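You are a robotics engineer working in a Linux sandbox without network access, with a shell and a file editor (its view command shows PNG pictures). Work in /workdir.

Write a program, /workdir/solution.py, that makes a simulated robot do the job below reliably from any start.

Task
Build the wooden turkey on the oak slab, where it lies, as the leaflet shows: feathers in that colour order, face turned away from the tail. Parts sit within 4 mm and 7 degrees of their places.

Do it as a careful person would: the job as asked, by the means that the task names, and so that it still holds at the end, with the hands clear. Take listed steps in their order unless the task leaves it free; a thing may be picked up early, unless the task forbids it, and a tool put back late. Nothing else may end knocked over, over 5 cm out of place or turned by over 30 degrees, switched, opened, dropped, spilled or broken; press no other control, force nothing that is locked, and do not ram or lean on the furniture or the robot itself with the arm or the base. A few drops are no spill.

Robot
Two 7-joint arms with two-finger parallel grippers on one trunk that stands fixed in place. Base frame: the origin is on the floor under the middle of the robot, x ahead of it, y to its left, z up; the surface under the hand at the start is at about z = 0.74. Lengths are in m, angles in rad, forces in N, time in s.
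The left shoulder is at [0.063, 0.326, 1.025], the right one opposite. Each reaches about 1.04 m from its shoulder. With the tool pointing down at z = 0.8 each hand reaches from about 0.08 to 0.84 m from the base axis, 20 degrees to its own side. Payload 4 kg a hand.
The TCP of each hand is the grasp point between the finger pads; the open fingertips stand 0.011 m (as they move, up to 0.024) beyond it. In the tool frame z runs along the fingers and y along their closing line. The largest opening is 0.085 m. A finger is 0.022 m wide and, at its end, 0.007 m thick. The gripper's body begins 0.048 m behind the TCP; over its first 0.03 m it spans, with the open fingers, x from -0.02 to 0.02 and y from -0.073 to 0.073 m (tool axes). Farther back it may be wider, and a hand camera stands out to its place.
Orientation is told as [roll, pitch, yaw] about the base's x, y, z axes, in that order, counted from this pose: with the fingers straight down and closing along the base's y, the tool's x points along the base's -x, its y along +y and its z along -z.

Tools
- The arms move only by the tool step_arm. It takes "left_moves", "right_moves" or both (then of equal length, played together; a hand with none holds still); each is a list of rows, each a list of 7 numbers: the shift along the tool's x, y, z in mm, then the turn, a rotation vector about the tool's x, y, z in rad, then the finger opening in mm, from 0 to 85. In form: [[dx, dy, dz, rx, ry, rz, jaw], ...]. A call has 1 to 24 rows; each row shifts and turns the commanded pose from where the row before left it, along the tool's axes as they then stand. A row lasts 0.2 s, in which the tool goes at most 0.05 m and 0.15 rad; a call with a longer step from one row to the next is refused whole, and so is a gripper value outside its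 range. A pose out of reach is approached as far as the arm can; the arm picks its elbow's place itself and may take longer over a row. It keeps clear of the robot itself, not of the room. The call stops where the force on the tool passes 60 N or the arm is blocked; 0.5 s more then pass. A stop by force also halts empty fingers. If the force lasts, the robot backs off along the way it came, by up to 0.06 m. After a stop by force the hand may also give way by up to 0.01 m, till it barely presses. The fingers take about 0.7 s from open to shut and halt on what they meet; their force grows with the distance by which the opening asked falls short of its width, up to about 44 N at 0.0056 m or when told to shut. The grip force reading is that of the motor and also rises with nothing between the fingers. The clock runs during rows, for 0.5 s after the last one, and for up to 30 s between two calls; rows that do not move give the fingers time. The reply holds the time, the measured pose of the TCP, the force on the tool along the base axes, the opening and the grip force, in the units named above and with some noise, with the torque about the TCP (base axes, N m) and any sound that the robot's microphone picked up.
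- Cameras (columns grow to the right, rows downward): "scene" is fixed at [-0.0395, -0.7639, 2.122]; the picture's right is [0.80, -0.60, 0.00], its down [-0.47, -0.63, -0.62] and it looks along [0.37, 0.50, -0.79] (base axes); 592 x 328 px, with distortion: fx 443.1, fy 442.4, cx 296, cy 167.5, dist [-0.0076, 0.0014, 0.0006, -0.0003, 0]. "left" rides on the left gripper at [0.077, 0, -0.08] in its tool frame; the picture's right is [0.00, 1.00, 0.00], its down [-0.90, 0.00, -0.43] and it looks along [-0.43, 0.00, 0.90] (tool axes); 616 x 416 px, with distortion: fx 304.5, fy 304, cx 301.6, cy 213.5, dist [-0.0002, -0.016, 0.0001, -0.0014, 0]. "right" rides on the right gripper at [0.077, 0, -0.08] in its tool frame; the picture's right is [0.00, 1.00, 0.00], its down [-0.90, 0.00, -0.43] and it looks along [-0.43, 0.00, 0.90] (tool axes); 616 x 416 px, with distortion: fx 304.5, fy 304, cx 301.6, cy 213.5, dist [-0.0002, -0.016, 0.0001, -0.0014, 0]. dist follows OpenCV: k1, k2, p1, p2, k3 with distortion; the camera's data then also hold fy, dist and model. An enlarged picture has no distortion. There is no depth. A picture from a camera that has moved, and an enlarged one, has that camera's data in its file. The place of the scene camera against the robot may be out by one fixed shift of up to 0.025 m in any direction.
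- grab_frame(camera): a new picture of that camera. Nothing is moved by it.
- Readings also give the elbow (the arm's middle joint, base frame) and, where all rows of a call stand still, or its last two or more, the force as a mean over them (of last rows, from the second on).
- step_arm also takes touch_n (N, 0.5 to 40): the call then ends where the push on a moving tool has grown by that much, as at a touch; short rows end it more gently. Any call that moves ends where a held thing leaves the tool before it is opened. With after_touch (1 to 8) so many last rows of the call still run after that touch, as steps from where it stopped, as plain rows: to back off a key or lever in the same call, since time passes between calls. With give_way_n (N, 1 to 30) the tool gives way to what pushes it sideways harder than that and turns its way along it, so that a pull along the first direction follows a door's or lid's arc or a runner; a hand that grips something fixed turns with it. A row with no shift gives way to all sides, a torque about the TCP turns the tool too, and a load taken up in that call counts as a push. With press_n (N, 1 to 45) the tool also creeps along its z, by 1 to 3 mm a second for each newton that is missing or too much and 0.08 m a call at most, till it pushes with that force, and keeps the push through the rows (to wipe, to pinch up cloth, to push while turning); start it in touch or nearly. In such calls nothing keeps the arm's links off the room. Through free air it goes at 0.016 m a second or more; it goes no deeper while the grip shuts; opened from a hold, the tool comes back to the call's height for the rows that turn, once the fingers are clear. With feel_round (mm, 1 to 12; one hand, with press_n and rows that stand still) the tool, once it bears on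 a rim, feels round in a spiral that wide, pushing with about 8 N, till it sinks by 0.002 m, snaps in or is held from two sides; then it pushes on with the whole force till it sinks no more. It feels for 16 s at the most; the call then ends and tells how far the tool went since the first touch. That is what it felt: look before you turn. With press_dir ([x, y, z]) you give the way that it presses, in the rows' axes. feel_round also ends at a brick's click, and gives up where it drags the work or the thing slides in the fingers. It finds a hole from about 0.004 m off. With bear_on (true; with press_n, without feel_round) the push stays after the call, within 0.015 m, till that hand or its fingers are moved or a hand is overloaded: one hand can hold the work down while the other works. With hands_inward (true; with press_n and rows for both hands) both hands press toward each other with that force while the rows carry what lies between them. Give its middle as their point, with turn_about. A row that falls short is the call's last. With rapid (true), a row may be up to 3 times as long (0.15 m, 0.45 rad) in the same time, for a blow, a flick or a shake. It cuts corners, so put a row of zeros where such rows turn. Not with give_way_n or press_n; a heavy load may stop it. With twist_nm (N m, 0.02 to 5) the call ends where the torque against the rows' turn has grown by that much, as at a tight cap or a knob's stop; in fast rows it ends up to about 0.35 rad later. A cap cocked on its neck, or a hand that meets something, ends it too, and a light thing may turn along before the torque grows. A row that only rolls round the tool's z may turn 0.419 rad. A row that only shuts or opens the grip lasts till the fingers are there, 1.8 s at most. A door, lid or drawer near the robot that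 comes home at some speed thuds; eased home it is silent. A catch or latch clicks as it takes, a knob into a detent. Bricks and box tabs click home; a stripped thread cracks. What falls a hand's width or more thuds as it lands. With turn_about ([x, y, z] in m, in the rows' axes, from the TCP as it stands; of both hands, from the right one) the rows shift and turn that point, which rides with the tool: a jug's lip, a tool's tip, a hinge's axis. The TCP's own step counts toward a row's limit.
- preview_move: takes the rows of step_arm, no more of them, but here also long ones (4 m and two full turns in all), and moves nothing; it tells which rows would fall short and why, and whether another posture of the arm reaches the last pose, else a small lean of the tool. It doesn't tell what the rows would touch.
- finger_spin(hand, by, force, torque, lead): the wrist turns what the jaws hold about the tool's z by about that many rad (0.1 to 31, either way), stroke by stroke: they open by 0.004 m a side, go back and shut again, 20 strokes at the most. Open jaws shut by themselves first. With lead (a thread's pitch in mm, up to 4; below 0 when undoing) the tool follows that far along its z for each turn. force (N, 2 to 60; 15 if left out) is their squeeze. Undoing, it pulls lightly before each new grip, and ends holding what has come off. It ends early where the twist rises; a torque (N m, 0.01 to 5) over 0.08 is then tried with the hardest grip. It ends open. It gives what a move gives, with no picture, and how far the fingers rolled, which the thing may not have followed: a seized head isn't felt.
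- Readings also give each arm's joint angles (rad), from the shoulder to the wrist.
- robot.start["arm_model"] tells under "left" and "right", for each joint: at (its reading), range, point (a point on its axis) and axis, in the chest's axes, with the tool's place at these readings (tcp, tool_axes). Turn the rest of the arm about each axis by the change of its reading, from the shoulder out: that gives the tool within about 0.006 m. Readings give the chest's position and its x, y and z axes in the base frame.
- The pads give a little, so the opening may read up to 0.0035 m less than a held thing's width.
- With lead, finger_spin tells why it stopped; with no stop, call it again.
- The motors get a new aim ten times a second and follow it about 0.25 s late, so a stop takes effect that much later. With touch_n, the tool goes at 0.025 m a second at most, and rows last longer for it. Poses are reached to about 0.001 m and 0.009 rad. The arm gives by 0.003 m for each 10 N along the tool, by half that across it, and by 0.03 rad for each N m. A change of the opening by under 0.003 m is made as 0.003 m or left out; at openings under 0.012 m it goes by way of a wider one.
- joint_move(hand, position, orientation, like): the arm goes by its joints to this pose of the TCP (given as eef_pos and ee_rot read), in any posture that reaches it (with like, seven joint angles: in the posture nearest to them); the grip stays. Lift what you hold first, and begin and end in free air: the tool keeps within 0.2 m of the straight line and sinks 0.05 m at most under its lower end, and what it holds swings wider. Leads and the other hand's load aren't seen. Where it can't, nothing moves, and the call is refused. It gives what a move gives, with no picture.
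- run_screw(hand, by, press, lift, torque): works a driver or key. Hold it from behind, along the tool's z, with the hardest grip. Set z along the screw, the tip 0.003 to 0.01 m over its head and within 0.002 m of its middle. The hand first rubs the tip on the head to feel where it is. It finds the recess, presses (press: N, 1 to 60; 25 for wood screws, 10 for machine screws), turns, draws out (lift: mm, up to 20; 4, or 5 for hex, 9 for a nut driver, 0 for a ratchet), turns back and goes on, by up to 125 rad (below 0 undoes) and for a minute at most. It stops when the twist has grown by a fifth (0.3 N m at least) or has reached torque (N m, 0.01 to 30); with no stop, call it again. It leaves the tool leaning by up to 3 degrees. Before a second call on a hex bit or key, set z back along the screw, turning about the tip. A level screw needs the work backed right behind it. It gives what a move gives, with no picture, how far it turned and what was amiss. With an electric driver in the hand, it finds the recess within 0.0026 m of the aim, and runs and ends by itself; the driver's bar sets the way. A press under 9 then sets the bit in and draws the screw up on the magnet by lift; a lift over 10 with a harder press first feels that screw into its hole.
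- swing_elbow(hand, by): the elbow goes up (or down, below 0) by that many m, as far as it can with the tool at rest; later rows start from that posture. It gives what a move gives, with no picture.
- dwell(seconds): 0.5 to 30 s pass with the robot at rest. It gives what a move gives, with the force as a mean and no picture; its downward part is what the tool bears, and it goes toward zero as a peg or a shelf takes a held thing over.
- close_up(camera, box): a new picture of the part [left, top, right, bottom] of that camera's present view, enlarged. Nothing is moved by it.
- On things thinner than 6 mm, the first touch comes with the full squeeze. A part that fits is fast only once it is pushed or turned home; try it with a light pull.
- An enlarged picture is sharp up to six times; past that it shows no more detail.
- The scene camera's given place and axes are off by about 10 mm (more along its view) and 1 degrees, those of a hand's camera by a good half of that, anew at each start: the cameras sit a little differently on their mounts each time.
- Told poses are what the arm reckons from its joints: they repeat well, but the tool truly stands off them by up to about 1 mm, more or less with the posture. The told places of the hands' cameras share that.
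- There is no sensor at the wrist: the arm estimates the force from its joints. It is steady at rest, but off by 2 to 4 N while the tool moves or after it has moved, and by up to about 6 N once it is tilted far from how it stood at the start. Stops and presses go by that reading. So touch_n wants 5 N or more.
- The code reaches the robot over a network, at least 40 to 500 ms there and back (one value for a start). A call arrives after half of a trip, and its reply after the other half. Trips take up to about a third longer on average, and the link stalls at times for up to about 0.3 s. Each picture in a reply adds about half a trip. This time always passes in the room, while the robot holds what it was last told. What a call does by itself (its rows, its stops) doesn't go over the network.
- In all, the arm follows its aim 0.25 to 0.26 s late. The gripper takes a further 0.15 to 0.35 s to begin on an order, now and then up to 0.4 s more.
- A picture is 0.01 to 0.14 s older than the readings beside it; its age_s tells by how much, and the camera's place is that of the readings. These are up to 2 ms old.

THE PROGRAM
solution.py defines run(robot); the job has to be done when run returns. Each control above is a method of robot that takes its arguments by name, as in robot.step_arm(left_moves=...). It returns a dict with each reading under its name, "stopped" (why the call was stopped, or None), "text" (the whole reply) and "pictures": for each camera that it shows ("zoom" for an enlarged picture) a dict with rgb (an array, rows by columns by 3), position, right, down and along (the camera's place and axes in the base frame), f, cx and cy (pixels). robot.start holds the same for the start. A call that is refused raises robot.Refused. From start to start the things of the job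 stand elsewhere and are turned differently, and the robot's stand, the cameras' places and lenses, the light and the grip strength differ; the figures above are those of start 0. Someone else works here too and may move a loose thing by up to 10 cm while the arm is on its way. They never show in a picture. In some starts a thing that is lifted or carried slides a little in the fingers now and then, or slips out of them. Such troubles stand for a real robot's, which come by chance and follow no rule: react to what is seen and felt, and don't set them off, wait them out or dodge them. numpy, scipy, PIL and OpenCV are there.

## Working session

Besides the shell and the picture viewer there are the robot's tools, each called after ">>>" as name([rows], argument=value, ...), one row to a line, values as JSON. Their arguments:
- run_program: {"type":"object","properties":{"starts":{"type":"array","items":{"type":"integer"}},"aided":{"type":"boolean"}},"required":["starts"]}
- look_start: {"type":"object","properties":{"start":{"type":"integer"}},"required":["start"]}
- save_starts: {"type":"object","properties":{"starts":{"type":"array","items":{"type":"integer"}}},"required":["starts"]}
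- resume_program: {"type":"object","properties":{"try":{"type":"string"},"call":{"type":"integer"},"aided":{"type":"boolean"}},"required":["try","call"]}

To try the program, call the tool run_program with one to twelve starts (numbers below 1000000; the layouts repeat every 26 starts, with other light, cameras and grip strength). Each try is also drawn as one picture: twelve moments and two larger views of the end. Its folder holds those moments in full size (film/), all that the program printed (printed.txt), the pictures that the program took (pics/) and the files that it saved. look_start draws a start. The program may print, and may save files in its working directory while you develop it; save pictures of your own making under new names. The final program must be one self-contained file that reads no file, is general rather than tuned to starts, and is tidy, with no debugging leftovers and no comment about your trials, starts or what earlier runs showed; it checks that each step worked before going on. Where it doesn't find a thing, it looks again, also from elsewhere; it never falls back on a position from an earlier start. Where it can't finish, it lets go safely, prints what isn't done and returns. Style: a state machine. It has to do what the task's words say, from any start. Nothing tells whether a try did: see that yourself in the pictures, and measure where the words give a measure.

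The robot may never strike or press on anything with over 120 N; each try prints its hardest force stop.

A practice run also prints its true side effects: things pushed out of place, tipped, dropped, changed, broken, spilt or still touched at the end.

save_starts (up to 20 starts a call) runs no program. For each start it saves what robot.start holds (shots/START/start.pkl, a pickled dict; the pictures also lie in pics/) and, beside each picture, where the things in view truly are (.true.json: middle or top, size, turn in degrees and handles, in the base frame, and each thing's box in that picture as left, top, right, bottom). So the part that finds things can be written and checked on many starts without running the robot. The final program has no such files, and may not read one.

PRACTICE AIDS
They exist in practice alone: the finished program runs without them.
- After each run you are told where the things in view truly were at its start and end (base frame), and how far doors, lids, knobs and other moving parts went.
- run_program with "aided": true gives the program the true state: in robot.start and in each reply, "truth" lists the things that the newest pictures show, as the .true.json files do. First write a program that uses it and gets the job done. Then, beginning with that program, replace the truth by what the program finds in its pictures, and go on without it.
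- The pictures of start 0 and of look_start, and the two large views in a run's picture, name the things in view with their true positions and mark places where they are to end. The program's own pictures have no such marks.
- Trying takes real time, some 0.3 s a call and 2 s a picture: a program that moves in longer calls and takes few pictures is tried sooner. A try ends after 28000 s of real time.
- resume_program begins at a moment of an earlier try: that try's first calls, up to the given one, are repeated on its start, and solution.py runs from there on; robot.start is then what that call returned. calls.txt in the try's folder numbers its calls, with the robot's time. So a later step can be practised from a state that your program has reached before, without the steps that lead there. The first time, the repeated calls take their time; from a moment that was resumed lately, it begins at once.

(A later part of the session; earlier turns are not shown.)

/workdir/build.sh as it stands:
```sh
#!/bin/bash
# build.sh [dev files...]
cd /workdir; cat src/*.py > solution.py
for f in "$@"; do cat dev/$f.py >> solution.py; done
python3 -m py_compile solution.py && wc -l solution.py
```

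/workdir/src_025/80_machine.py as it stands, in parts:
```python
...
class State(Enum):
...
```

```bash
cd /workdir && ls runs/025_start136/pics | grep png | tr '\n' ' ' | cut -c1-3000; cat mont.py; cat dev/see.py
```

```text
000_left.png 000_right.png 000_scene.png 001_left.png 002_right.png 003_scene.png 006_right.png 008_right.png 011_right.png 015_left.png 017_left.png 020_left.png 024_left.png 025_zoom.png 027_left.png 030_right.png 033_zoom.png 035_zoom.png 039_zoom.png 042_zoom.png 043_zoom.png 046_zoom.png 050_right.png 054_left.png 058_zoom.png 061_zoom.png 064_zoom.png 066_zoom.png 069_zoom.png 071_zoom.png 074_zoom.png 076_zoom.png 080_zoom.png 087_zoom.png 091_zoom.png 092_zoom.png 095_zoom.png 096_zoom.png 099_zoom.png 100_zoom.png 106_zoom.png 107_zoom.png 116_zoom.png 117_zoom.png 121_zoom.png 122_zoom.png 126_zoom.png 133_zoom.png 138_zoom.png 139_zoom.png 146_zoom.png 152_zoom.png 153_zoom.png 157_zoom.png 158_zoom.png 161_zoom.png 162_zoom.png 173_zoom.png 174_zoom.png 178_zoom.png 179_zoom.png 183_zoom.png 189_zoom.png 196_zoom.png 197_zoom.png 200_zoom.png 201_zoom.png 205_zoom.png 206_zoom.png 211_zoom.png 212_zoom.png 218_zoom.png 219_zoom.png 225_zoom.png 226_zoom.png 230_zoom.png 231_zoom.png 237_zoom.png 238_zoom.png 245_zoom.png 246_zoom.png 254_zoom.png 255_zoom.png 263_zoom.png 264_zoom.png 272_zoom.png 273_zoom.png 280_zoom.png 281_zoom.png 290_zoom.png 291_zoom.png 297_zoom.png 300_zoom.png 301_zoom.png 304_zoom.png 305_zoom.png 308_zoom.png 309_zoom.png 313_zoom.png 314_zoom.png 322_zoom.png 323_zoom.png 331_zoom.png 332_zoom.png 337_zoom.png 338_zoom.png 346_zoom.png 347_zoom.png 351_zoom.png 352_zoom.png 355_zoom.png 356_zoom.png 367_zoom.png 368_zoom.png 371_zoom.png 372_zoom.png 375_zoom.png 376_zoom.png 383_zoom.png 384_zoom.png 387_zoom.png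 388_zoom.png 391_zoom.png 392_zoom.png 397_zoom.png 398_zoom.png 404_zoom.png 405_zoom.png 408_zoom.png 409_zoom.png 412_zoom.png 413_zoom.png 417_zoom.png 418_zoom.png 423_zoom.png 424_zoom.png 427_zoom.png 428_zoom.png 431_zoom.png 432_zoom.png 443_zoom.png 446_zoom.png 447_zoom.png 450_zoom.png 451_zoom.png 454_zoom.png 455_zoom.png 462_zoom.png 463_zoom.png 472_zoom.png 473_zoom.png 477_zoom.png 478_zoom.png 483_zoom.png 490_zoom.png 492_zoom.png 493_zoom.png 496_zoom.png 497_zoom.png 500_zoom.png 501_zoom.png 505_zoom.png 506_zoom.png 511_zoom.png 512_zoom.png 517_zoom.png 518_zoom.png 521_zoom.png 527_zoom.png 529_zoom.png 530_zoom.png 533_zoom.png 534_zoom.png 537_zoom.png 538_zoom.png 548_zoom.png 549_zoom.png 553_zoom.png 554_zoom.png 557_zoom.png 563_zoom.png 565_zoom.png 566_zoom.png 569_zoom.png 570_zoom.png 573_zoom.png 574_zoom.png 579_zoom.png 580_zoom.png 584_zoom.png 585_zoom.png 588_zoom.png 594_zoom.png 596_zoom.png 597_zoom.png 600_zoom.png 601_zoom.png 604_zoom.png 605_zoom.png 614_zoom.png 615_zoom.png 619_zoom.png 620_zoom.png 623_zoom.png 629_zoom.png 632_zoom.png 633_zoom.png 636_zoom.png 637_zoom.png 640_zoom.png 641_zoom.png 646_zoom.png 647_zoom.png 651_zoom.png 652_zoom.png 654_zoom.png 660_zoom.png 664_zoom.png 665_zoom.png 673_zoom.png 678_zoom.png 679_zoom.png 682_zoom.png 683_zoom.png 686_zoom.png 688_zoom.png 692_zoom.png 693_zoom.png 697_zoom.png 698_zoom.png 7
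import pickle,sys,cv2,numpy as np
def get(s,c): return pickle.load(open(f'shots/{s}/start.pkl','rb'))['pictures'][c]['rgb'][:,:,::-1]
for n,ss in enumerate([range(0,9),range(9,18),range(17,26)]):
    ims=[get(s,'right').copy() for s in ss]
    for s,i in zip(ss,ims): cv2.putText(i,str(s),(5,25),0,0.9,(255,255,255),2)
    cv2.imwrite(f'v/m{n}.png',np.vstack([np.hstack(ims[i:i+3]) for i in (0,3,6)]))
cv2.imwrite('v/s2.png',cv2.resize(get(2,'scene'),None,fx=2.5,fy=2.5,interpolation=cv2.INTER_CUBIC))
"""see.py run:call[,call] ... : draws the views of these calls with the world as of the next mark"""
from lib import *
ims=[]
for arg in sys.argv[1:]:
    d,cs=arg.split(':')
    for c in map(int,cs.split(',')):
        w,V,S=replay(d,c); v=V[c]; p=w.parts[S['part']] if S['part'] is not None else None
        for k,m in marks(d):
            if k[0]=='joint' and np.allclose(m['parts'][S['part']][2],p.pose) and np.allclose(m['slab'],S['slab']):
                for T in k[2]:
                    if gap(T,v.told.pose)[0]<0.01: v.told.pose=T
        if p is not None: p.known=True
        im=draw(v,w.seen(),scale=1.0); cv2.putText(im,f'{d} {c} {v.arm.side}',(5,15),0,0.5,(255,255,255)); ims.append(cv2.resize(im,(616,416)))
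        if p is not None: print(d,c,support([v],p,w.seen(),0.6),v.tint(apply(p.pose,p.shape.core),w.seen(p)),p.colour)
while len(ims)%3 and len(ims)>3: ims.append(ims[0]*0)
cv2.imwrite('/workdir/v/a.png',np.vstack([np.hstack(ims[i:i+3]) for i in range(0,len(ims),3)]))
```

```bash
cd /workdir && python3 - <<'E'
import cv2,numpy as np
ims=[]
for c in (196,197,205,206,300,301,313,314,446,447,462,463):
    im=cv2.imread(f'runs/025_start136/pics/{c:03d}_zoom.png'); im=cv2.resize(im,(462,312),interpolation=cv2.INTER_AREA); cv2.putText(im,str(c),(5,18),0,0.6,(255,255,255),2); ims.append(im)
cv2.imwrite('v/a.png',np.vstack([np.hstack(ims[i:i+4]) for i in range(0,12,4)]))
E
```

```text
(no output)
```

View /workdir/v/a.png

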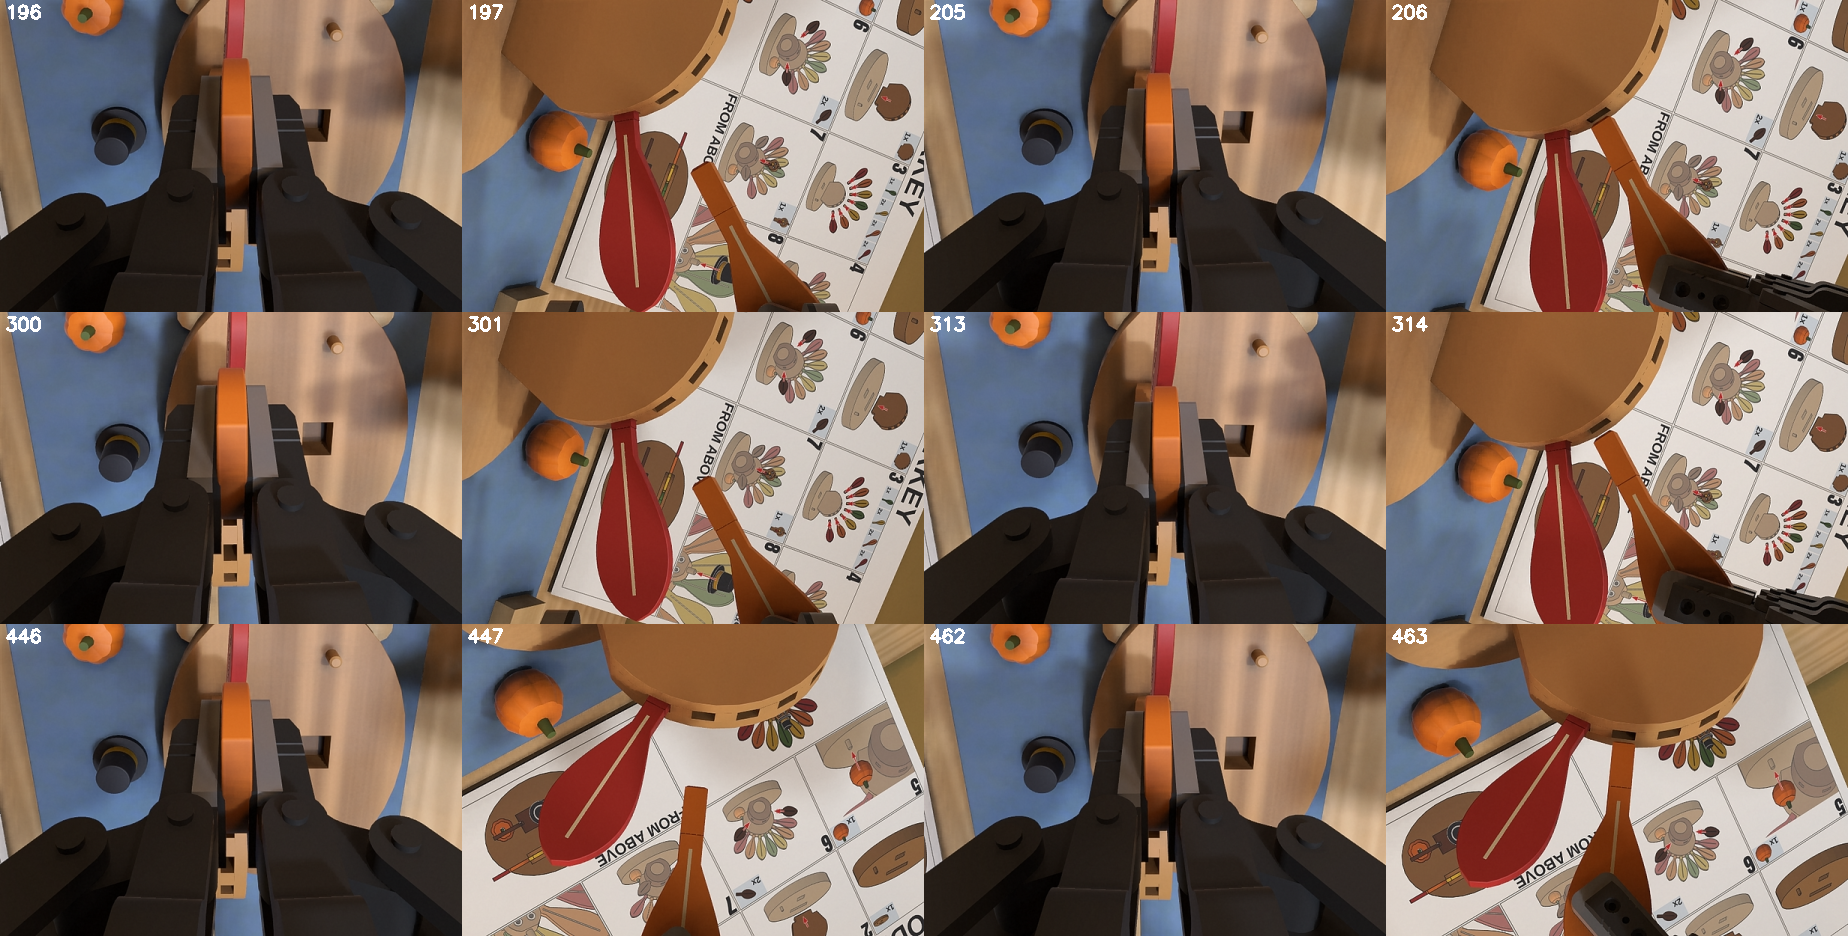

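```bash
cd /workdir && cat > dev/stop2.py <<'E'

MAXT=1
def STOP_AT(b,st): return st is State.PICK and sum(p.seated for p in b.world.parts)>=3
E
./build.sh log stop2 trace
```

```text
2456 solution.py
```

>>> run_program(starts=[136])

```text
start 136: the program ran to its end; ended at 322 s after 177 calls; force stops 0; side effects: none; picture: runs/026_start136/film.png
truly, at the start (base frame, m): tail holder middle [0.8, -0.135, 0.807], turned -90.0 degrees; red feather middle [0.583, 0.415, 0.804], turned -90.0 degrees; orange feather middle [0.703, 0.295, 0.804], turned -90.0 degrees; yellow feather middle [0.583, 0.355, 0.804], turned -90.0 degrees; green feather middle [0.703, 0.415, 0.804], turned -90.0 degrees; yellow feather middle [0.703, 0.475, 0.804], turned -90.0 degrees; orange feather middle [0.583, 0.295, 0.804], turned -90.0 degrees; red feather middle [0.703, 0.355, 0.804], turned -90.0 degrees; turkey body middle [0.452, -0.042, 0.758], turned 106.0 degrees; turkey wing middle [0.695, -0.11, 0.789], turned -90.0 degrees; turkey wing middle [0.695, -0.175, 0.789], turned -90.0 degrees; turkey head middle [0.649, -0.162, 0.758], turned 163.0 degrees; turkey hat middle [0.763, 0.151, 0.762], turned -169.0 degrees; wooden pumpkin middle [0.769, 0.043, 0.768], turned -13.0 degrees; oak slab middle [0.64, 0.125, 0.771], turned -90.0 degrees; turkey board middle [0.685, 0.125, 0.753], turned -90.0 degrees
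truly, at the end (base frame, m): tail holder middle [0.68, 0.125, 0.821], turned -90.0 degrees; red feather middle [0.679, 0.041, 0.866], turned 90.0 degrees; orange feather middle [0.703, 0.295, 0.804], turned -90.0 degrees; yellow feather middle [0.583, 0.355, 0.804], turned -90.0 degrees; green feather middle [0.703, 0.415, 0.804], turned -90.0 degrees; yellow feather middle [0.703, 0.475, 0.804], turned -90.0 degrees; orange feather middle [0.68, 0.062, 0.892], turned 90.0 degrees; red feather middle [0.703, 0.355, 0.804], turned -90.0 degrees; turkey body middle [0.452, -0.042, 0.758], turned 106.0 degrees; turkey wing middle [0.695, -0.11, 0.789], turned -90.0 degrees; turkey wing middle [0.695, -0.175, 0.789], turned -90.0 degrees; turkey head middle [0.649, -0.162, 0.758], turned 163.0 degrees; turkey hat middle [0.763, 0.151, 0.762], turned -169.0 degrees; wooden pumpkin middle [0.769, 0.043, 0.768], turned -13.0 degrees; oak slab middle [0.64, 0.125, 0.771], turned -90.0 degrees; turkey board middle [0.685, 0.125, 0.753], turned -90.0 degrees
seated 3 sim 321 calls 177 wall 460 cpu 62
```

```bash
cd /workdir && cp plain_025.py solution.py; grep -n "orange" runs/026_start136/trace.txt | head -3; tail -32 runs/026_start136/trace.txt | cut -c1-230; cat src/30_vision.py
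```

```text
79:[142|265s] PICK orange feather
83:[152|288s] DECIDE orange feather
85:[153|288s] CARRY orange feather
   push 4.5 None tip [-0.18 -0.53 -4.51] F [1.9  1.52 1.56]
   push 20.5 None tip [  0.28   0.09 -19.33] F [1.01 1.26 3.61]
   hold [0.9342108162205935, 0.9737532991059157] 0.95 moved(tool axes) [-0.09  0.27 -0.31  0.17  0.05  0.07]
   joint[137] [0.93 0.97] tip [ -0.5   -1.17 -19.12] rot [ 0.44 -0.53  0.08] part [-0.21 -0.22 -0.16  0.02 -0.04  0.19] host [0.16 0.61 0.61]
[137|260s] RELEASE red feather
   joint[142] [0.95 0.96] tip [ -0.06   0.37 -18.83] rot [ 2.95 -1.12  0.06] part [ 0.34  0.42  0.21  2.7  -0.9   0.03] host [-0.35 -0.41 -1.06]
[142|265s] CHOOSE red feather
[142|265s] PICK orange feather
   park right
   take left w6 c0.5 at[ 0.    6.45 88.45] z[ 0.   -0.71 -0.71] dir [ 0.01  0.71 -0.71] corr [-0.5  -0.2  -0.65  0.81  0.02  0.72] open 30
     opening 5.9 F [0.2 0.9 0.6] err [ 0.69  0.48 -0.53  0.04 -0.21  0.27]
[152|288s] DECIDE orange feather
   hold [0.8787578025377237] 0.91 moved(tool axes) [-2.16  0.48 -0.    0.21  2.11  0.13]
[153|288s] CARRY orange feather
   place left dir [ 0.   -0.13 -0.99] watch [ 0.9   0.3  -0.32]
[156|303s] AIM orange feather
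   hold [0.991466569763002, 0.9448097407236629] 0.99 moved(tool axes) [ 0.74 -0.13  0.35  0.04 -1.76  0.05]
   joint[158] [0.99 0.94] tip [-1.42 -1.38 35.37] rot [-1.88  0.56  0.02] part [-0.13 -2.41 -0.47 -1.76 -0.01 -0.07] host [ 2.33 -1.16  1.1 ]
   hold [0.9873797614038873, 0.9461793113762912] 0.99 moved(tool axes) [ 0.13 -0.27 -0.2  -0.02 -0.1   0.2 ]
   joint[162] [0.99 0.95] tip [-0.3  -0.03  8.62] rot [-0.03 -0.08  0.22] part [-0.05  0.09  0.06 -0.1  -0.16 -0.13] host [-0.01 -0.28  0.36]
   hold [0.9824042788324117, 0.9468220116978986] 0.99 moved(tool axes) [-0.09 -0.02 -0.75 -0.24  0.02 -0.21]
   joint[166] [0.98 0.95] tip [-0.21  0.66  4.81] rot [-0.    0.02  0.35] part [ 0.05  0.5   0.59  0.02 -0.02  0.31] host [ 0.06  0.02 -0.06]
[166|309s] INSERT orange feather
   before push: tip [0.18 0.06 2.38]
   push 4.5 None tip [ 0.33  0.55 -4.04] F [ 0.   -0.72  0.08]
   push 20.5 None tip [  0.36  -0.16 -18.2 ] F [-0.27  0.31  3.79]
   hold [0.9641416190228834, 0.9439841744442028] 0.97 moved(tool axes) [ 0.31 -0.13  1.04  0.11 -0.07  0.33]
   joint[172] [0.96 0.94] tip [  0.54  -0.45 -18.98] rot [ 0.24 -0.39 -0.53] part [ 0.07 -0.62 -0.94 -0.07 -0.16 -0.31] host [-0.19 -0.19 -0.35]
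[172|316s] RELEASE orange feather
   joint[177] [0.96 0.95] tip [  0.46   0.27 -18.72] rot [ 2.67 -0.48 -1.91] part [-0.42  1.14  0.55  2.47 -0.13 -1.36] host [-0.34  0.2   0.51]
[177|321s] CHOOSE orange feather
[177|321s] PICK yellow feather
# ---------------------------------------------------------------- fitting models to pictures

EDGE_CONTRAST = 0.025
GOOD_FIT = 0.86


class View:
    """One picture. The camera's true pose is the told one, corrected by its mount's error."""

    def __init__(self, picture, told, mount, blockers=(), blue=0.0):
        self.rgb = np.asarray(picture["rgb"])
        self.image = cv2.GaussianBlur(np.log(self.rgb.astype(np.float32) + 20), (0, 0), 0.8)
        self.focal = np.array([picture["f"], picture.get("fy", picture["f"])])
        self.middle = np.array([picture["cx"], picture["cy"]]) - 0.5
        self.lens = picture.get("dist")
        self.told, self.mount, self.blockers, self.blue = told, mount, list(blockers), blue

    @property
    def camera(self):
        return self.told.pose @ self.mount.pose

    def project(self, points):
        local = apply(inv(self.camera), points)
        flat = local[..., :2] / np.maximum(local[..., 2:], 1e-3)
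        if self.lens is not None:
            k1, k2, p1, p2 = self.lens[:4]
            x, y = np.clip(flat[..., 0], -1.1, 1.1), np.clip(flat[..., 1], -0.8, 0.8)
            r = x * x + y * y
            grow = k1 * r + k2 * r * r
            flat = flat + np.stack([x * grow + 2 * p1 * x * y + p2 * (r + 2 * x * x),
                                    y * grow + 2 * p2 * x * y + p1 * (r + 2 * y * y)], -1)
        return flat * self.focal + self.middle

    @cached_property
    def colours(self):
        """For each pixel: log red/green, log green/blue and log brightness, less those of the blue board."""
        rgb = cv2.GaussianBlur(self.rgb.astype(np.float32), (0, 0), 1.0) + 8
        ratios = np.dstack([rgb[..., 0] / rgb[..., 1], rgb[..., 1] / rgb[..., 2], rgb.mean(2)])
        return np.log(ratios) - np.float32(self.blue)

    def colours_at(self, points):
        pixels = np.round(self.project(points)).astype(int)
        return self.colours[pixels[..., 1], pixels[..., 0]]

    def inside(self, pixels, border=2):
        return ((pixels > border) & (pixels < np.array(self.rgb.shape[1::-1]) - 1 - border)).all(-1)

    def shows(self, points, things):
        """Which of the points lie in the picture and are hidden neither by the things nor by the robot."""
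        out = self.inside(self.project(points), 4)
        out[out] = ~hidden(self.camera[:3, 3], points[out], [*things, *self.blockers])
        return out

    def explained(self, things, printed):
        """The pixels that show the robot, one of the printed things, or an edge of one of the things."""
        mask = np.zeros(self.rgb.shape[:2], np.uint8)
        for thing in [*printed, *self.blockers]:
            for solid in thing.shape.solids:
                corners = apply(thing.pose, solid.corners)
                corners = corners[apply(inv(self.camera), corners)[:, 2] > 0.02]
                if len(corners) > 2:
                    cv2.fillConvexPoly(mask, cv2.convexHull(np.round(self.project(corners)).astype(np.int32)), 1)
        for thing in things:
            points, ways = self.outline(thing, things)
            ends = points[:, None] + ways[:, None] * thing.shape.spacing * np.array([[-0.6], [0.6]])
            cv2.polylines(mask, np.round(self.project(ends)).astype(np.int32), False, 1, 2)
        return mask

    def tint(self, points, things):
        """The middle colour of those of the points that the picture shows, or None."""
        points = points[self.shows(points, things)]
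        return np.median(self.colours_at(points), axis=0) if len(points) > 8 else None

    def outline(self, thing, others=()):
        """Points on the edges of a thing that this picture shows, and the edges' directions."""
        rows = thing.shape.outline(apply(inv(thing.pose), self.camera[:3, 3]))
        points, ways = apply(thing.pose, rows[:, :3]), rows[:, 3:6] @ thing.pose[:3, :3].T
        keep = self.shows(points, [other for other in dict.fromkeys(others) if other is not thing])
        return points[keep], ways[keep]


def sample(image, pixels):
    pixels = pixels.astype(np.float32)
    return cv2.remap(image, pixels[..., 0], pixels[..., 1], cv2.INTER_LINEAR, borderMode=cv2.BORDER_REPLICATE)


class Matches:
    """For each point of a thing's outline, the picture's edges that lie across from it."""

    def __init__(self, view, thing, points, ways, reach):
        self.view, self.thing, self.points, self.ways = view, thing, points, ways
        camera = view.camera
        self.pixels = view.project(points)
        along = unit(view.project(points + 0.1 * MM * ways) - self.pixels)
        self.across = along[:, ::-1] * (1, -1)
        local = apply(inv(camera), points)
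        self.scale = view.focal[0] / local[:, 2]
        slope = np.c_[self.across, -(self.across * local[:, :2]).sum(1) / local[:, 2]]
        self.slope = (slope * self.scale[:, None]) @ camera[:3, :3].T
        width = int(np.clip(reach * np.median(self.scale), 3, 70)) + 2
        steps = np.arange(-width, width + 1)
        lines = self.pixels[:, None] + steps[:, None] * self.across[:, None]
        profile = sum(sample(view.image, lines + side * along[:, None]) for side in (-1.5, 0, 1.5)) / 3
        change = np.linalg.norm(profile[:, 2:] - profile[:, :-2], axis=2) / 2
        left, mid, right = change[:, :-2], change[:, 1:-1], change[:, 2:]
        peak = (mid >= left) & (mid > right)
        place = steps[2:-2] + 0.5 * (left - right) / np.minimum(left - 2 * mid + right, -1e-9) * peak
        strength = peak * mid ** 3 / (mid ** 3 + EDGE_CONTRAST ** 3)
        order = np.argsort(-strength * (1 + mid) * np.exp(-(place / width) ** 2), axis=1)[:, :6]
        self.place = np.take_along_axis(place, order, 1)
        self.strength = np.take_along_axis(strength, order, 1)

    def jacobian(self, frame_pose):
        turn = frame_pose[:3, :3]
        return np.hstack([self.slope @ turn, np.cross(self.points - frame_pose[:3, 3], self.slope) @ turn])

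    def pull(self, moved, blur):
        """How far each point is drawn toward edges near it (pixels), and how firmly (0 to 1)."""
        width = np.maximum(blur * self.scale, 0.7)[:, None]
        off = self.place - moved[..., None]
        weight = self.strength * np.exp(-0.5 * (off / width) ** 2)
        total = weight.sum(-1)
        return (weight * off).sum(-1) / (total + 1e-9), total / (total + 0.15), weight.max(-1)


def match(views, things, others, reach):
    out = []
    for view, thing in product(views, things):
        points, ways = view.outline(thing, [*things, *others])
        if len(points) > 5:
            out.append(Matches(view, thing, points, ways, reach))
    return out


def refine(views, things, others=(), blurs=(2.0, 1.2, 0.7, 0.4, 0.25, 0.25)):
    """Moves every doubtful frame so that the things' edges fall on those in the pictures.

    blurs (mm) says, round by round, how far off an edge may be.
    """
    frames = [*things, *(v.told for v in views), *(v.mount for v in views)]
    frames = [f for f in dict.fromkeys(frames) if f.covariance is not None]
    slot = {f: slice(6 * i, 6 * i + 6) for i, f in enumerate(frames)}
    stiffness = block_diag(*(np.linalg.inv(f.covariance) for f in frames))
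    for blur in np.array(blurs) * MM:
        found = match(views, things, others, 3 * blur)
        jacobians = []
        for m in found:
            rows = np.zeros((len(m.points), len(stiffness)))
            for frame, where, sign in ((m.thing, m.thing.pose, 1), (m.view.told, m.view.told.pose, -1),
                                       (m.view.mount, m.view.camera, -1)):
                if frame in slot:
                    rows[:, slot[frame]] = sign * m.jacobian(where)
            jacobians.append(rows)
        offset = np.concatenate([log6(inv(f.guess) @ f.pose) for f in frames])
        step = np.zeros(len(stiffness))
        for _ in range(4):
            normal, force = stiffness, -stiffness @ (offset + step)
            for m, rows in zip(found, jacobians):
                off, firm, _ = m.pull(rows @ step, blur)
                weight = firm / (1.0 + (np.maximum(0.3 * MM, blur) * m.scale) ** 2)
                normal = normal + rows.T @ (rows * weight[:, None])
                force = force + rows.T @ (weight * off)
            step += np.linalg.solve(normal, force)
        for f in frames:
            f.pose = f.pose @ exp6(step[slot[f]])


def support(views, thing, others=(), blur=0.4):
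    """The share of a thing's outline that the pictures bear out, and the number of points tried."""
    found = match(views, [thing], others, 3 * blur * MM)
    if not found:
        return 0.0, 0
    hits = np.concatenate([m.pull(np.zeros(len(m.points)), blur * MM)[2] for m in found])
    return float(hits.mean()), len(hits)


def fit(views, things, others, reaches=(1.2, 3, 5), guesses=(), odds=0.0):
    """Refines with ever wider searches for edges (mm), then from other guesses at the first thing's pose.

    Keeps the best result, where a guess has to win by the odds, and gives the share of each thing's
    outline that it bears out.
    """
    frames = [*things, *(view.told for view in views)]
    start, best = [frame.pose for frame in frames], (-np.inf, None)
    for reach, first, handicap in chain(((r, start[0], 0) for r in reaches), ((3, g, odds) for g in guesses)):
        things[0].put(first, things[0].covariance)
        refine(views, things, others, np.geomspace(reach, 0.3, 4 + int(reach)))
        shares, counts = np.array([support([view], thing, [*things, *others], 0.5)
                                   for view, thing in product(views, things)]).T
        merit = (shares - 0.45) @ np.sqrt(counts) - handicap
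        if merit > best[0]:
            best = (merit + 0.2, [frame.pose for frame in frames])
        for frame, where in zip(frames, start):
            frame.pose = where
        if (shares[counts > 25] > GOOD_FIT).all():
            break
    for frame, where in zip(frames, best[1]):
        frame.pose = where
    return [support(views, thing, [*things, *others], 0.5)[0] for thing in things]
```

```bash
cd /workdir && cat dev/lib.py; cat runs/025_start136/pics/206_zoom.json; echo; cat src/60_rig.py
```

```text
import os,pickle,glob,json,time,sys
for _f in sorted(glob.glob('/workdir/src/*.py')): exec(compile(open(_f).read(),_f,'exec'))
np.set_printoptions(precision=2,suppress=True,linewidth=170)
sys.path.insert(0,'/workdir/dev')
from rect import tile
def load(f): return pickle.load(open(f,'rb'))
def tw(T): d=log6(T); return np.r_[d[:3]/MM,d[3:]/DEG]
def draw(view,things,others=(),scale=1.0,col=(0,255,0)):
    im=cv2.resize(view.rgb[:,:,::-1],None,fx=scale,fy=scale,interpolation=cv2.INTER_CUBIC)
    for t in things:
        p,w=view.outline(t,[*things,*others])
        for u in (view.project(p)+0.5)*scale-0.5: cv2.circle(im,(int(u[0]*16),int(u[1]*16)),9,col,-1,cv2.LINE_AA,4)
    return im
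def start_of(s): return load(f'/workdir/shots/{s}/start.pkl')
def truth_of(s):
    T={}
    for c in ['scene','left','right']:
        for t in json.load(open(f'/workdir/shots/{s}/pics/000_{c}.true.json'))['things']: T[(t['name'],tuple(t['centre']))]=t
    return list(T.values())
def read_log(d):
    out=[]; f=open(f'/workdir/runs/{d}/log.pkl','rb')
    while True:
        try: n,kw,r=pickle.load(f)
        except EOFError: break
        for p in (r.get('pictures') or {}).values(): p['rgb']=cv2.imdecode(p['rgb'],1)
        out.append((n,kw,r))
    return out
def data_views(d):
    """world after calibration, and the views by mark"""
    L=read_log(d); w=World(L[0][2]); rig=Rig(None,w); V={'calib':[rig.view(a,a.picture) for a in w.arms]}; key='calib'; truth={}
    for n,kw,r in L:
        for t in r.get('truth') or []: truth[t['name']]=t
        if n=='mark':
            if kw[0]=='calib':
                w.board,w.slab,w.leaflet=Thing(BOARD,kw[1]),Thing(SLAB,kw[1]),Thing(LEAFLET,kw[1]@LEAFLET_PLACE)
                for a,m in zip(w.arms,kw[2]): a.mount.put(m)
            key=kw[0]
        elif n in('step_arm','joint_move') and 'refused' not in r:
            rig.note(r,w.left if 'left_moves' in kw or kw.get('hand')=='left' else w.right,None)
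        elif n in('grab_frame','close_up'):
            a=w.left if kw['camera']=='left' else w.right; V.setdefault(key,[]).append(rig.view(a,list(r['pictures'].values())[0]))
    return w,V,truth
def marks(d):
    out=[]; f=open(f'/workdir/runs/{d}/log.pkl','rb')
    while True:
        try: n,kw,r=pickle.load(f)
        except EOFError: break
        if n=='mark': out.append((kw,r))
    return out
def restore(w,S):
    if S['board'] is None: return
    w.board,w.slab,w.leaflet=Thing(BOARD,S['board']),Thing(SLAB,S['slab']),Thing(LEAFLET,S['leaflet'])
    if S['parts']:
        w.parts=parts_in_order(w.slab,[p[1] for p in S['parts'][1:8]])
        for p,(n,c,X,k,s) in zip(w.parts,S['parts']): p.put(X); p.known=k; p.seated=s
    for a,(m,blue,load,hold,g,jaw,aim) in zip(w.arms,S['arms']):
        a.mount.put(m); a.blue=blue; a.load=None if load is None else w.parts[load]; a.hold=hold; a.grasp=g and Grasp(*g); a.jaw=jaw; a.aim=aim
def replay(d,call,state=None):
    """world as of the first mark at or after a call number, and the views so far as (call, view)"""
    f=open(f'/workdir/runs/{d}/log.pkl','rb'); k=0; V=[]; rows=[]
    while True:
        try: n,kw,r=pickle.load(f)
        except EOFError: break
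        if n=='start': w=World(dict(r,pictures={c:dict(p,rgb=cv2.imdecode(p['rgb'],1)) for c,p in r['pictures'].items()})); rig=Rig(None,w); continue
        if n=='mark':
            S=r
            if k>=call and state in(None,kw[0]): break
            continue
        k+=1
        if 'refused' in r: continue
        if n in('grab_frame','close_up'):
            if k>call-40:
                a=w.left if kw['camera']=='left' else w.right; p=list(r['pictures'].values())[0]; p['rgb']=cv2.imdecode(p['rgb'],1); v=rig.view(a,p); v.arm=a; V.append((k,v))
        else: rig.note(r,w.left if 'left_moves' in kw or kw.get('hand')=='left' else w.right,None)
    restore(w,S)
    for k,v in V: v.blue=v.arm.blue
    return w,dict(V),S
{"position": [0.4481, 0.0706, 0.9677], "right": [0.3214, 0.3363, 0.8853], "down": [-0.0262, -0.9313, 0.3634], "along": [0.9466, -0.1399, -0.2904], "f": 751.6, "cx": 312.4, "cy": 333.9, "age_s": 0.051}
# ---------------------------------------------------------------- driving the robot

FAR_PLACES = [(0.22, 0.53, 1.1), (0.25, 0.62, 1.1)]
PARKING_PLACES = [(0.4, 0.42, 1.03), (0.4, 0.55, 1.03), *FAR_PLACES]


def floats(values):
    return [float(v) for v in values]


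class Rig:
    """Moves the arms and takes pictures, and keeps the world's record of the arms up to date."""

    def __init__(self, robot, world):
        self.robot, self.world = robot, world
        self.told = {}

    def note(self, reply, mover, stopped):
        self.told.pop(mover, None)
        for arm in self.world.arms:
            arm.read(reply)
        if stopped:
            mover.aim = mover.pose
        for arm in self.world.arms:
            if arm.load:
                part = arm.load
                part.pose = arm.pose @ arm.hold
                if arm.opening < min(0.5 * arm.grasp.width, 4) or (arm is mover and "left the tool" in str(stopped)):
                    arm.load, part.known = None, False
                    raise Trouble(f"the {part.name} slipped out of the {arm.side} hand")

    def rows(self, arm, poses, **options):
        """Plays one row for each pose. Returns why the arm stopped short, or None."""
        for first in range(0, len(poses), 24):
            rows = []
            for target in poses[first:first + 24]:
                step = log6(inv(arm.aim) @ target)
                rows.append(floats([*step[:3] / MM, *step[3:], arm.jaw]))
                arm.aim = target
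            reply = self.robot.step_arm(**{f"{arm.side}_moves": rows}, **options)
            stopped = reply["stopped"] or ("out of reach" if "short by" in reply["text"] else None)
            self.note(reply, arm, stopped)
            if stopped:
                return stopped
        return None

    def glide(self, arm, poses, speed=1.0, **options):
        """Moves the tool through the poses, at a share of the greatest speed."""
        path = [arm.aim, *poses]
        marks = np.cumsum([0] + [max(np.divide(gap(a, b), (0.045, 0.135))) / speed + 1e-9
                                 for a, b in zip(path, path[1:])])
        strides = np.ones(int(marks[-1]) + 2)
        strides[[0, -1]] = 0.5
        places = np.interp(np.cumsum(strides) / strides.sum() * marks[-1], marks, np.arange(len(path)))
        legs = np.minimum(places.astype(int), len(path) - 2)
        return self.rows(arm, [between(path[i], path[i + 1], place - i) for i, place in zip(legs, places)], **options)

    def move(self, arm, poses, speed=1.0):
        """A glide that has to go through."""
        stopped = self.glide(arm, poses, speed)
        if stopped:
            raise Trouble(f"the {arm.side} arm stopped: {stopped}")
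        if gap(arm.aim, arm.pose)[0] > 2.2 * MM:
            arm.aim = arm.pose

    def steer(self, arm, tool, speed=1.0):
        """Moves to a pose, aiming past it by as much as the joints now lag."""
        lag = log6(inv(arm.pose) @ arm.aim)
        lag /= max(1, np.linalg.norm(lag[:3]) / (3 * MM), np.linalg.norm(lag[3:]) / (1.5 * DEG))
        stopped = self.glide(arm, [tool @ exp6(lag)], speed)
        if stopped:
            raise Trouble(f"the {arm.side} arm stopped: {stopped}")

    def grip(self, arm, opening):
        opening = float(np.clip(opening, 0, WIDEST))
        if opening != arm.jaw:
            arm.jaw = opening
            self.rows(arm, [arm.aim])

    def swing(self, arm, joints, tool, splits=2):
        """Goes to a posture by the joints, in halves if the robot will not do it at once."""
        try:
            reply = self.robot.joint_move(hand=arm.side, position=floats(tool[:3, 3]), like=floats(joints),
                                          orientation=floats(Rotation.from_matrix(tool[:3, :3] @ TOOL_DOWN)
                                                             .as_euler("xyz")))
        except self.robot.Refused as refusal:
            if not splits:
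                raise Trouble(f"the {arm.side} arm refused a move: {refusal}") from refusal
            middle = (arm.joints + joints) / 2
            self.swing(arm, middle, arm.chain.forward(middle[None])[0][0], splits - 1)
            return self.swing(arm, joints, tool, splits - 1)
        arm.aim = tool
        self.note(reply, arm, reply["stopped"])
        if reply["stopped"]:
            raise Trouble(f"the {arm.side} arm stopped: {reply['stopped']}")

    def go_along(self, arm, stops, tool):
        """Follows a route with rows where these keep the planned postures, else by the joints."""
        joints = np.vstack([np.linspace(a, b, int(np.abs(b - a).max() / 0.1) + 2)[1:]
                            for a, b in zip([arm.joints, *stops], stops)])
        bends = np.r_[arm.joints[5], joints[:, 5]]
        arm.trail = [*arm.trail, arm.joints, *stops][-8:]
        if abs(arm.joints[2]) < 0.7 and arm.joints[1] > -0.3 and (bends.min() > 0.3 or bends.max() < -0.3):
            tools = arm.chain.forward(np.vstack([arm.joints, joints]))[0]
            slips = [(true - reckoned)[:3, 3] for true, reckoned in ((arm.aim, tools[0]), (tool, tools[-1]))]
            tools[:, :3, 3] += np.linspace(*slips, len(tools))
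            stopped = self.glide(arm, [*tools[1:-1], tool])
            if stopped and stopped != "out of reach":
                raise Trouble(f"the {arm.side} arm stopped: {stopped}")
            return
        for stop in stops[:-1]:
            self.swing(arm, stop, arm.chain.forward(stop[None])[0][0])
        self.swing(arm, stops[-1], tool)

    def travel(self, arm, joints, tool, stops=None):
        """Goes to a pose in the given posture, round whatever is in the way."""
        if gap(arm.pose, tool)[0] < 0.5 * MM and np.abs(arm.joints - joints).max() < 0.01:
            return
        stops = stops or self.world.route(arm, joints, tool)
        for places in PARKING_PLACES, FAR_PLACES:
            if stops is None:
                self.park(arm.other, arm.things(joints, tool, arm.opening), places)
                stops = self.world.route(arm, joints, tool)
        if stops is None:
            arm.chain.dead_ends.append(joints)
            raise Trouble(f"no free way for the {arm.side} arm")
        self.go_along(arm, stops, tool)
        spare = np.minimum(arm.joints - arm.chain.limits[:, 0], arm.chain.limits[:, 1] - arm.joints)
        if gap(arm.pose, tool)[0] > 5 * MM or np.abs(arm.joints - joints).max() > 0.6 or spare.min() < 0.08:
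            stops = self.world.route(arm, joints, tool) or [joints]
            for stop in stops[:-1]:
                self.swing(arm, stop, arm.chain.forward(stop[None])[0][0])
            self.swing(arm, joints, tool)

    def withdraw(self, arm, keep_clear, places, margin=ROUTE_MARGIN):
        """Takes an arm to one of the places on its own side, away from the given things; False if it cannot."""
        tools = np.array([pose(TOOL_DOWN, (x, arm.sign * y, z)) @ spin(EZ, roll)
                          for x, y, z in places for roll in range(0, 360, 30)])
        joints, cost = arm.chain.follow(tools[:, None], arm.joints)
        things = [*self.world.things(arm.load), *keep_clear]
        cost += 50 * (self.world.room(arm, joints[:, 0], things, tools) < ROUTE_MARGIN)
        for i in np.argsort(cost)[:min(3, np.isfinite(cost).sum())]:
            stops = self.world.route(arm, joints[i, 0], tools[i], margin)
            if stops is not None:
                self.go_along(arm, stops, tools[i])
                return True
        return False

    def park(self, arm, keep_clear=(), places=PARKING_PLACES):
        """Takes an arm out of the way. If it is hemmed in, the other one gives way first."""
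        if not self.withdraw(arm, keep_clear, places):
            self.withdraw(arm.other, (), FAR_PLACES)
            if not any(self.withdraw(arm, keep_clear, places, share * ROUTE_MARGIN) for share in (1, 0.4)):
                raise Trouble("the arms cannot get out of each other's way")

    def keep_side(self, arm, point, distance):
        """Parks an arm unless its hand is that far to its own side of a point."""
        if (arm.pose[1, 3] - point[1]) * arm.sign < distance and arm.pose[1, 3] * arm.sign < 0.4:
            self.park(arm)

    def make_room(self, way):
        """Parks the other arm if it stands in the way."""
        arm = way.arm
        self.keep_side(arm.other, way.path[1, :3, 3], -0.02)
        if self.world.room(arm, way.joints, arm.other.things(), way.path, way.opening).min() < 15 * MM:
            self.park(arm.other, way.swept())

    def view(self, arm, picture):
        told = self.told.setdefault(arm, Frame(camera_pose(picture), doubt(1, 0.1)))
        return View(picture, told, arm.mount, [Thing(hand(arm.opening).jaws, arm.pose), *arm.other.things()], arm.blue)

    def snap(self, arm):
        return self.view(arm, self.robot.grab_frame(camera=arm.side)["pictures"][arm.side])

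    def zoom(self, arm, target, radius):
        """An enlarged picture of the ball round a point."""
        lens, size = arm.picture, np.array(arm.picture["rgb"].shape[1::-1])
        seen = apply(inv(arm.camera), target)
        half = size / size[1] * np.clip(radius * lens["f"] / np.linalg.norm(seen), size[1] / 12, size[1] / 2)
        middle = np.clip(seen[:2] / max(seen[2], 0.01) * lens["f"] + (lens["cx"], lens["cy"]), half, size - half)
        window = [int(v) for v in np.r_[middle - half, middle + half]]
        return self.view(arm, self.robot.close_up(camera=arm.side, box=window)["pictures"]["zoom"])

    def take_viewpoint(self, arm, groups, prefer, **options):
        """Brings an arm's camera to the best viewpoint that it can get to; False if there is none."""
        for _, (tool, joints, _) in zip(range(5), self.world.viewpoints(arm, groups, prefer, **options)):
            stops = self.world.route(arm, joints, tool)
            if stops:
                self.travel(arm, joints, tool, stops)
                return True
        return False
```

```bash
cd /workdir && sed -n 60,118p src/40_arm.py; sed -n 1,60p src/70_find.py | head -5; grep -n "def squared" -A22 src/70_find.py; grep -n "def slides" -A25 src/70_find.py; grep -n "^class Frame" -A32 src/10_geom.py; grep -n "^def doubt" -A10 src/10_geom.py
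```

```text
        strain = (3 * np.maximum(0.25 - spare, 0)).sum(-1) + 8 * np.maximum(0.4 - np.abs(joints[..., 5]), 0)
        strain += cramped[:, None]
        strain[(spare.min(-1) < 0) | (np.linalg.norm(miss, axis=1) > 2 * MM)[:, None]] = np.inf
        return joints.reshape(tools.shape[:-2] + (2, 7)), strain.reshape(tools.shape[:-2] + (2,))

    def follow(self, paths, start):
        """For each path of tool poses: the postures along it that suit an arm now at start, and their cost."""
        joints, strain = self.solve(paths)
        cost = strain.max(1) + travel_time(start, joints[:, 0])
        cost += 25 * sum(np.abs(joints[:, 0] - end).max(-1) < 0.3 for end in self.dead_ends)
        cost[np.abs(joints - joints[:, :1]).max((1, 3)) > 1.2] = np.inf
        return joints[np.arange(len(paths)), :, cost.argmin(1)], cost.min(1)


def travel_time(a, b):
    """Roughly the seconds between two postures; bending the wrist the other way is slow."""
    change = np.abs(a - b)
    return (change.max(-1) + 0.2 * change.sum(-1)) * np.where(a[..., 5] * b[..., 5] < 0, 2.5, 1.0)


def camera_pose(picture):
    axes = np.column_stack([picture["right"], picture["down"], picture["along"]])
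    return pose(Rotation.from_matrix(axes).as_matrix(), picture["position"])


class Arm:
    """An arm's readings, the pose and opening that it was last told, and what it holds."""

    def __init__(self, start, side):
        self.side, self.chain = side, Chain(start, side)
        self.sign = np.sign(self.chain.shoulder[1])
        self.read(start)
        self.aim, self.jaw, self.trail = self.pose, 85.0, [self.joints]
        self.picture = start["pictures"][side]
        self.lens = inv(self.pose) @ camera_pose(self.picture)
        self.mount = Frame(np.eye(4))
        self.blue = np.zeros(3)
        self.load = self.hold = self.grasp = self.other = None

    def read(self, reply):
        turn = Rotation.from_euler("xyz", reply[f"{self.side}_ee_rot"]).as_matrix() @ TOOL_DOWN
        self.pose = pose(turn, reply[f"{self.side}_eef_pos"])
        self.joints = np.array(reply[f"{self.side}_joint angles"])
        self.opening = reply[f"{self.side}_opening"] / MM
        self.force = np.array(reply[f"{self.side}_force"])

    @property
    def camera(self):
        return self.pose @ self.lens @ self.mount.pose

    def things(self, joints=None, tool=None, opening=None):
        """The hand and the two long links as they stand now, or as they would at the given posture."""
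        if joints is None:
            joints, tool, opening = self.joints, self.pose, self.opening
        points = self.chain.forward(joints[None])[1][0, 1::2]
        return [Thing(hand(opening).shape, tool)] + [Thing(shape, pose(at=a) @ facing(b - a))
                                                     for shape, a, b in zip(LINKS, points, points[1:])]


# ---------------------------------------------------------------- finding things

BOARD_CELL = 8 * MM
PATCH_PIXEL = 1.25 * MM
EDGE_BINS = 8
118:def squared(part, hold, opening):
119-    """The holds into which the pads may have turned and centred a part; first the one that best fits the opening."""
120-    closing, pinch, found = hold[1, :3], shift(z=fingertip(opening) - 6), []
121-    for flat in closing, closing * EX, closing * EY, closing * (EY + EZ):
122-        axis = hold[:3, :3] @ unit(flat)
123-        angle = np.arccos(min(axis[1], 1)) / DEG
124-        turned_hold = pinch @ spin(unit(np.cross(axis, EY)), angle) @ inv(pinch) @ hold
125-        x, y, z = apply(turned_hold, part.shape.fine_skin).T / MM
126-        y = y[(np.abs(x) < 11) & (z < fingertip(opening))]
127-        if len(y) and angle < 55:
128-            found.append((abs(np.ptp(y) - opening) + 0.03 * angle, shift(y=-(y.min() + y.max()) / 2) @ turned_hold))
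129-    holds = []
130-    for _, option in sorted(found, key=lambda item: item[0]):
131-        holds += [option] if all(gap(option, other)[1] > 8 * DEG for other in holds) else []
132-    return holds or [hold]
133-
134-
135-def slides(views, world, part, tool, hold):
136-    """The likeliest poses, unlike each other, to which a held part has slid and turned between the pads."""
137-    angles, pinch = np.arange(-45, 46, 3), shift(z=15)
138-    shifts = pose(at=grid(range(-26, 27, 2), [0], range(-20, 31, 2)) * MM)
139-    poses = tool @ pinch @ shifts @ spin(EY, angles)[:, None] @ inv(pinch) @ hold
140-    scores = np.zeros(poses.shape[:2]) - np.abs(angles)[:, None] / 90
135:def slides(views, world, part, tool, hold):
136-    """The likeliest poses, unlike each other, to which a held part has slid and turned between the pads."""
137-    angles, pinch = np.arange(-45, 46, 3), shift(z=15)
138-    shifts = pose(at=grid(range(-26, 27, 2), [0], range(-20, 31, 2)) * MM)
139-    poses = tool @ pinch @ shifts @ spin(EY, angles)[:, None] @ inv(pinch) @ hold
140-    scores = np.zeros(poses.shape[:2]) - np.abs(angles)[:, None] / 90
141-    for view in views:
142-        evidence = Evidence(view, world.seen(part))
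143-        layers, onto = evidence.layers(part.centre, 2 * part.shape.radius + 40 * MM, part.colour)
144-        for score, row in zip(scores, poses):
145-            edges = part.shape.outline(apply(inv(row[len(row) // 2]), view.camera[:3, 3]))[::2]
146-            rim, ahead = onto(apply(row, edges[:, :3])), onto(apply(row, edges[:, :3] + MM * edges[:, 3:6]))
147-            x, y = np.moveaxis(np.clip(np.round(rim).astype(int), 0, layers.shape[1] - 1), -1, 0)
148-            score += layers[edge_bins(rim, ahead), y, x].sum(1) / np.sqrt(len(edges))
149-    poses, scores, best = poses.reshape(-1, 4, 4), scores.ravel(), []
150-    corners = apply(poses, thin_out(part.shape.corners, 8))
151-    for _ in range(6):
152-        best.append(scores.argmax())
153-        scores[np.linalg.norm(corners - corners[best[-1]], axis=2).max(1) < 6 * MM] = -np.inf
154-    return list(poses[best])
155-
156-
157-def search(evidence, part, turns, spot, heights, reach=28 * MM):
158-    """Scores and rough poses, best first, of a part that lies near a spot in one of the turns."""
159-    shape = part.shape
160-    poses = turns @ pose(at=-shape.centre)
286:class Frame:
287-    """A pose that is estimated from pictures; without a covariance it is taken as exact."""
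288-
289-    def __init__(self, where, covariance=None):
290-        self.put(where, covariance)
291-
292-    def put(self, where, covariance=None):
293-        self.pose, self.guess, self.covariance = where, where, covariance
294-
295-
296-class Thing(Frame):
297-    def __init__(self, shape, where, covariance=None):
298-        super().__init__(where, covariance)
299-        self.shape = shape
300-
301-    @property
302-    def centre(self):
303-        return apply(self.pose, self.shape.centre)
304-
305-
306-def distance(points, things, limit):
307-    """How far each point is from the nearest of the things, up to limit."""
308-    flat = points.reshape(-1, 3)
309-    out = np.full(len(flat), limit)
310-    low, high = flat.min(0) - limit, flat.max(0) + limit
311-    for thing in things:
312-        corners = apply(thing.pose, thing.shape.corners)
313-        if (corners.min(0) < high).all() and (corners.max(0) > low).all():
314-            out = np.minimum(out, thing.shape.distance(apply(inv(thing.pose), flat), limit))
315-    return out.reshape(points.shape[:-1])
316-
317-
318-def hidden(eyes, points, things):
278:def doubt(mm, degrees, about=np.eye(4)):
279-    """The covariance of a pose, from standard deviations along and round the axes of about."""
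280-    turn = about[:3, :3]
281-    carry = np.block([[turn, np.cross(about[:3, 3], turn.T).T], [np.zeros((3, 3)), turn]])
282-    carry = carry * np.r_[np.broadcast_to(mm, 3) * MM, np.broadcast_to(degrees, 3) * DEG]
283-    return carry @ carry.T
284-
285-
286-class Frame:
287-    """A pose that is estimated from pictures; without a covariance it is taken as exact."""
288-
```

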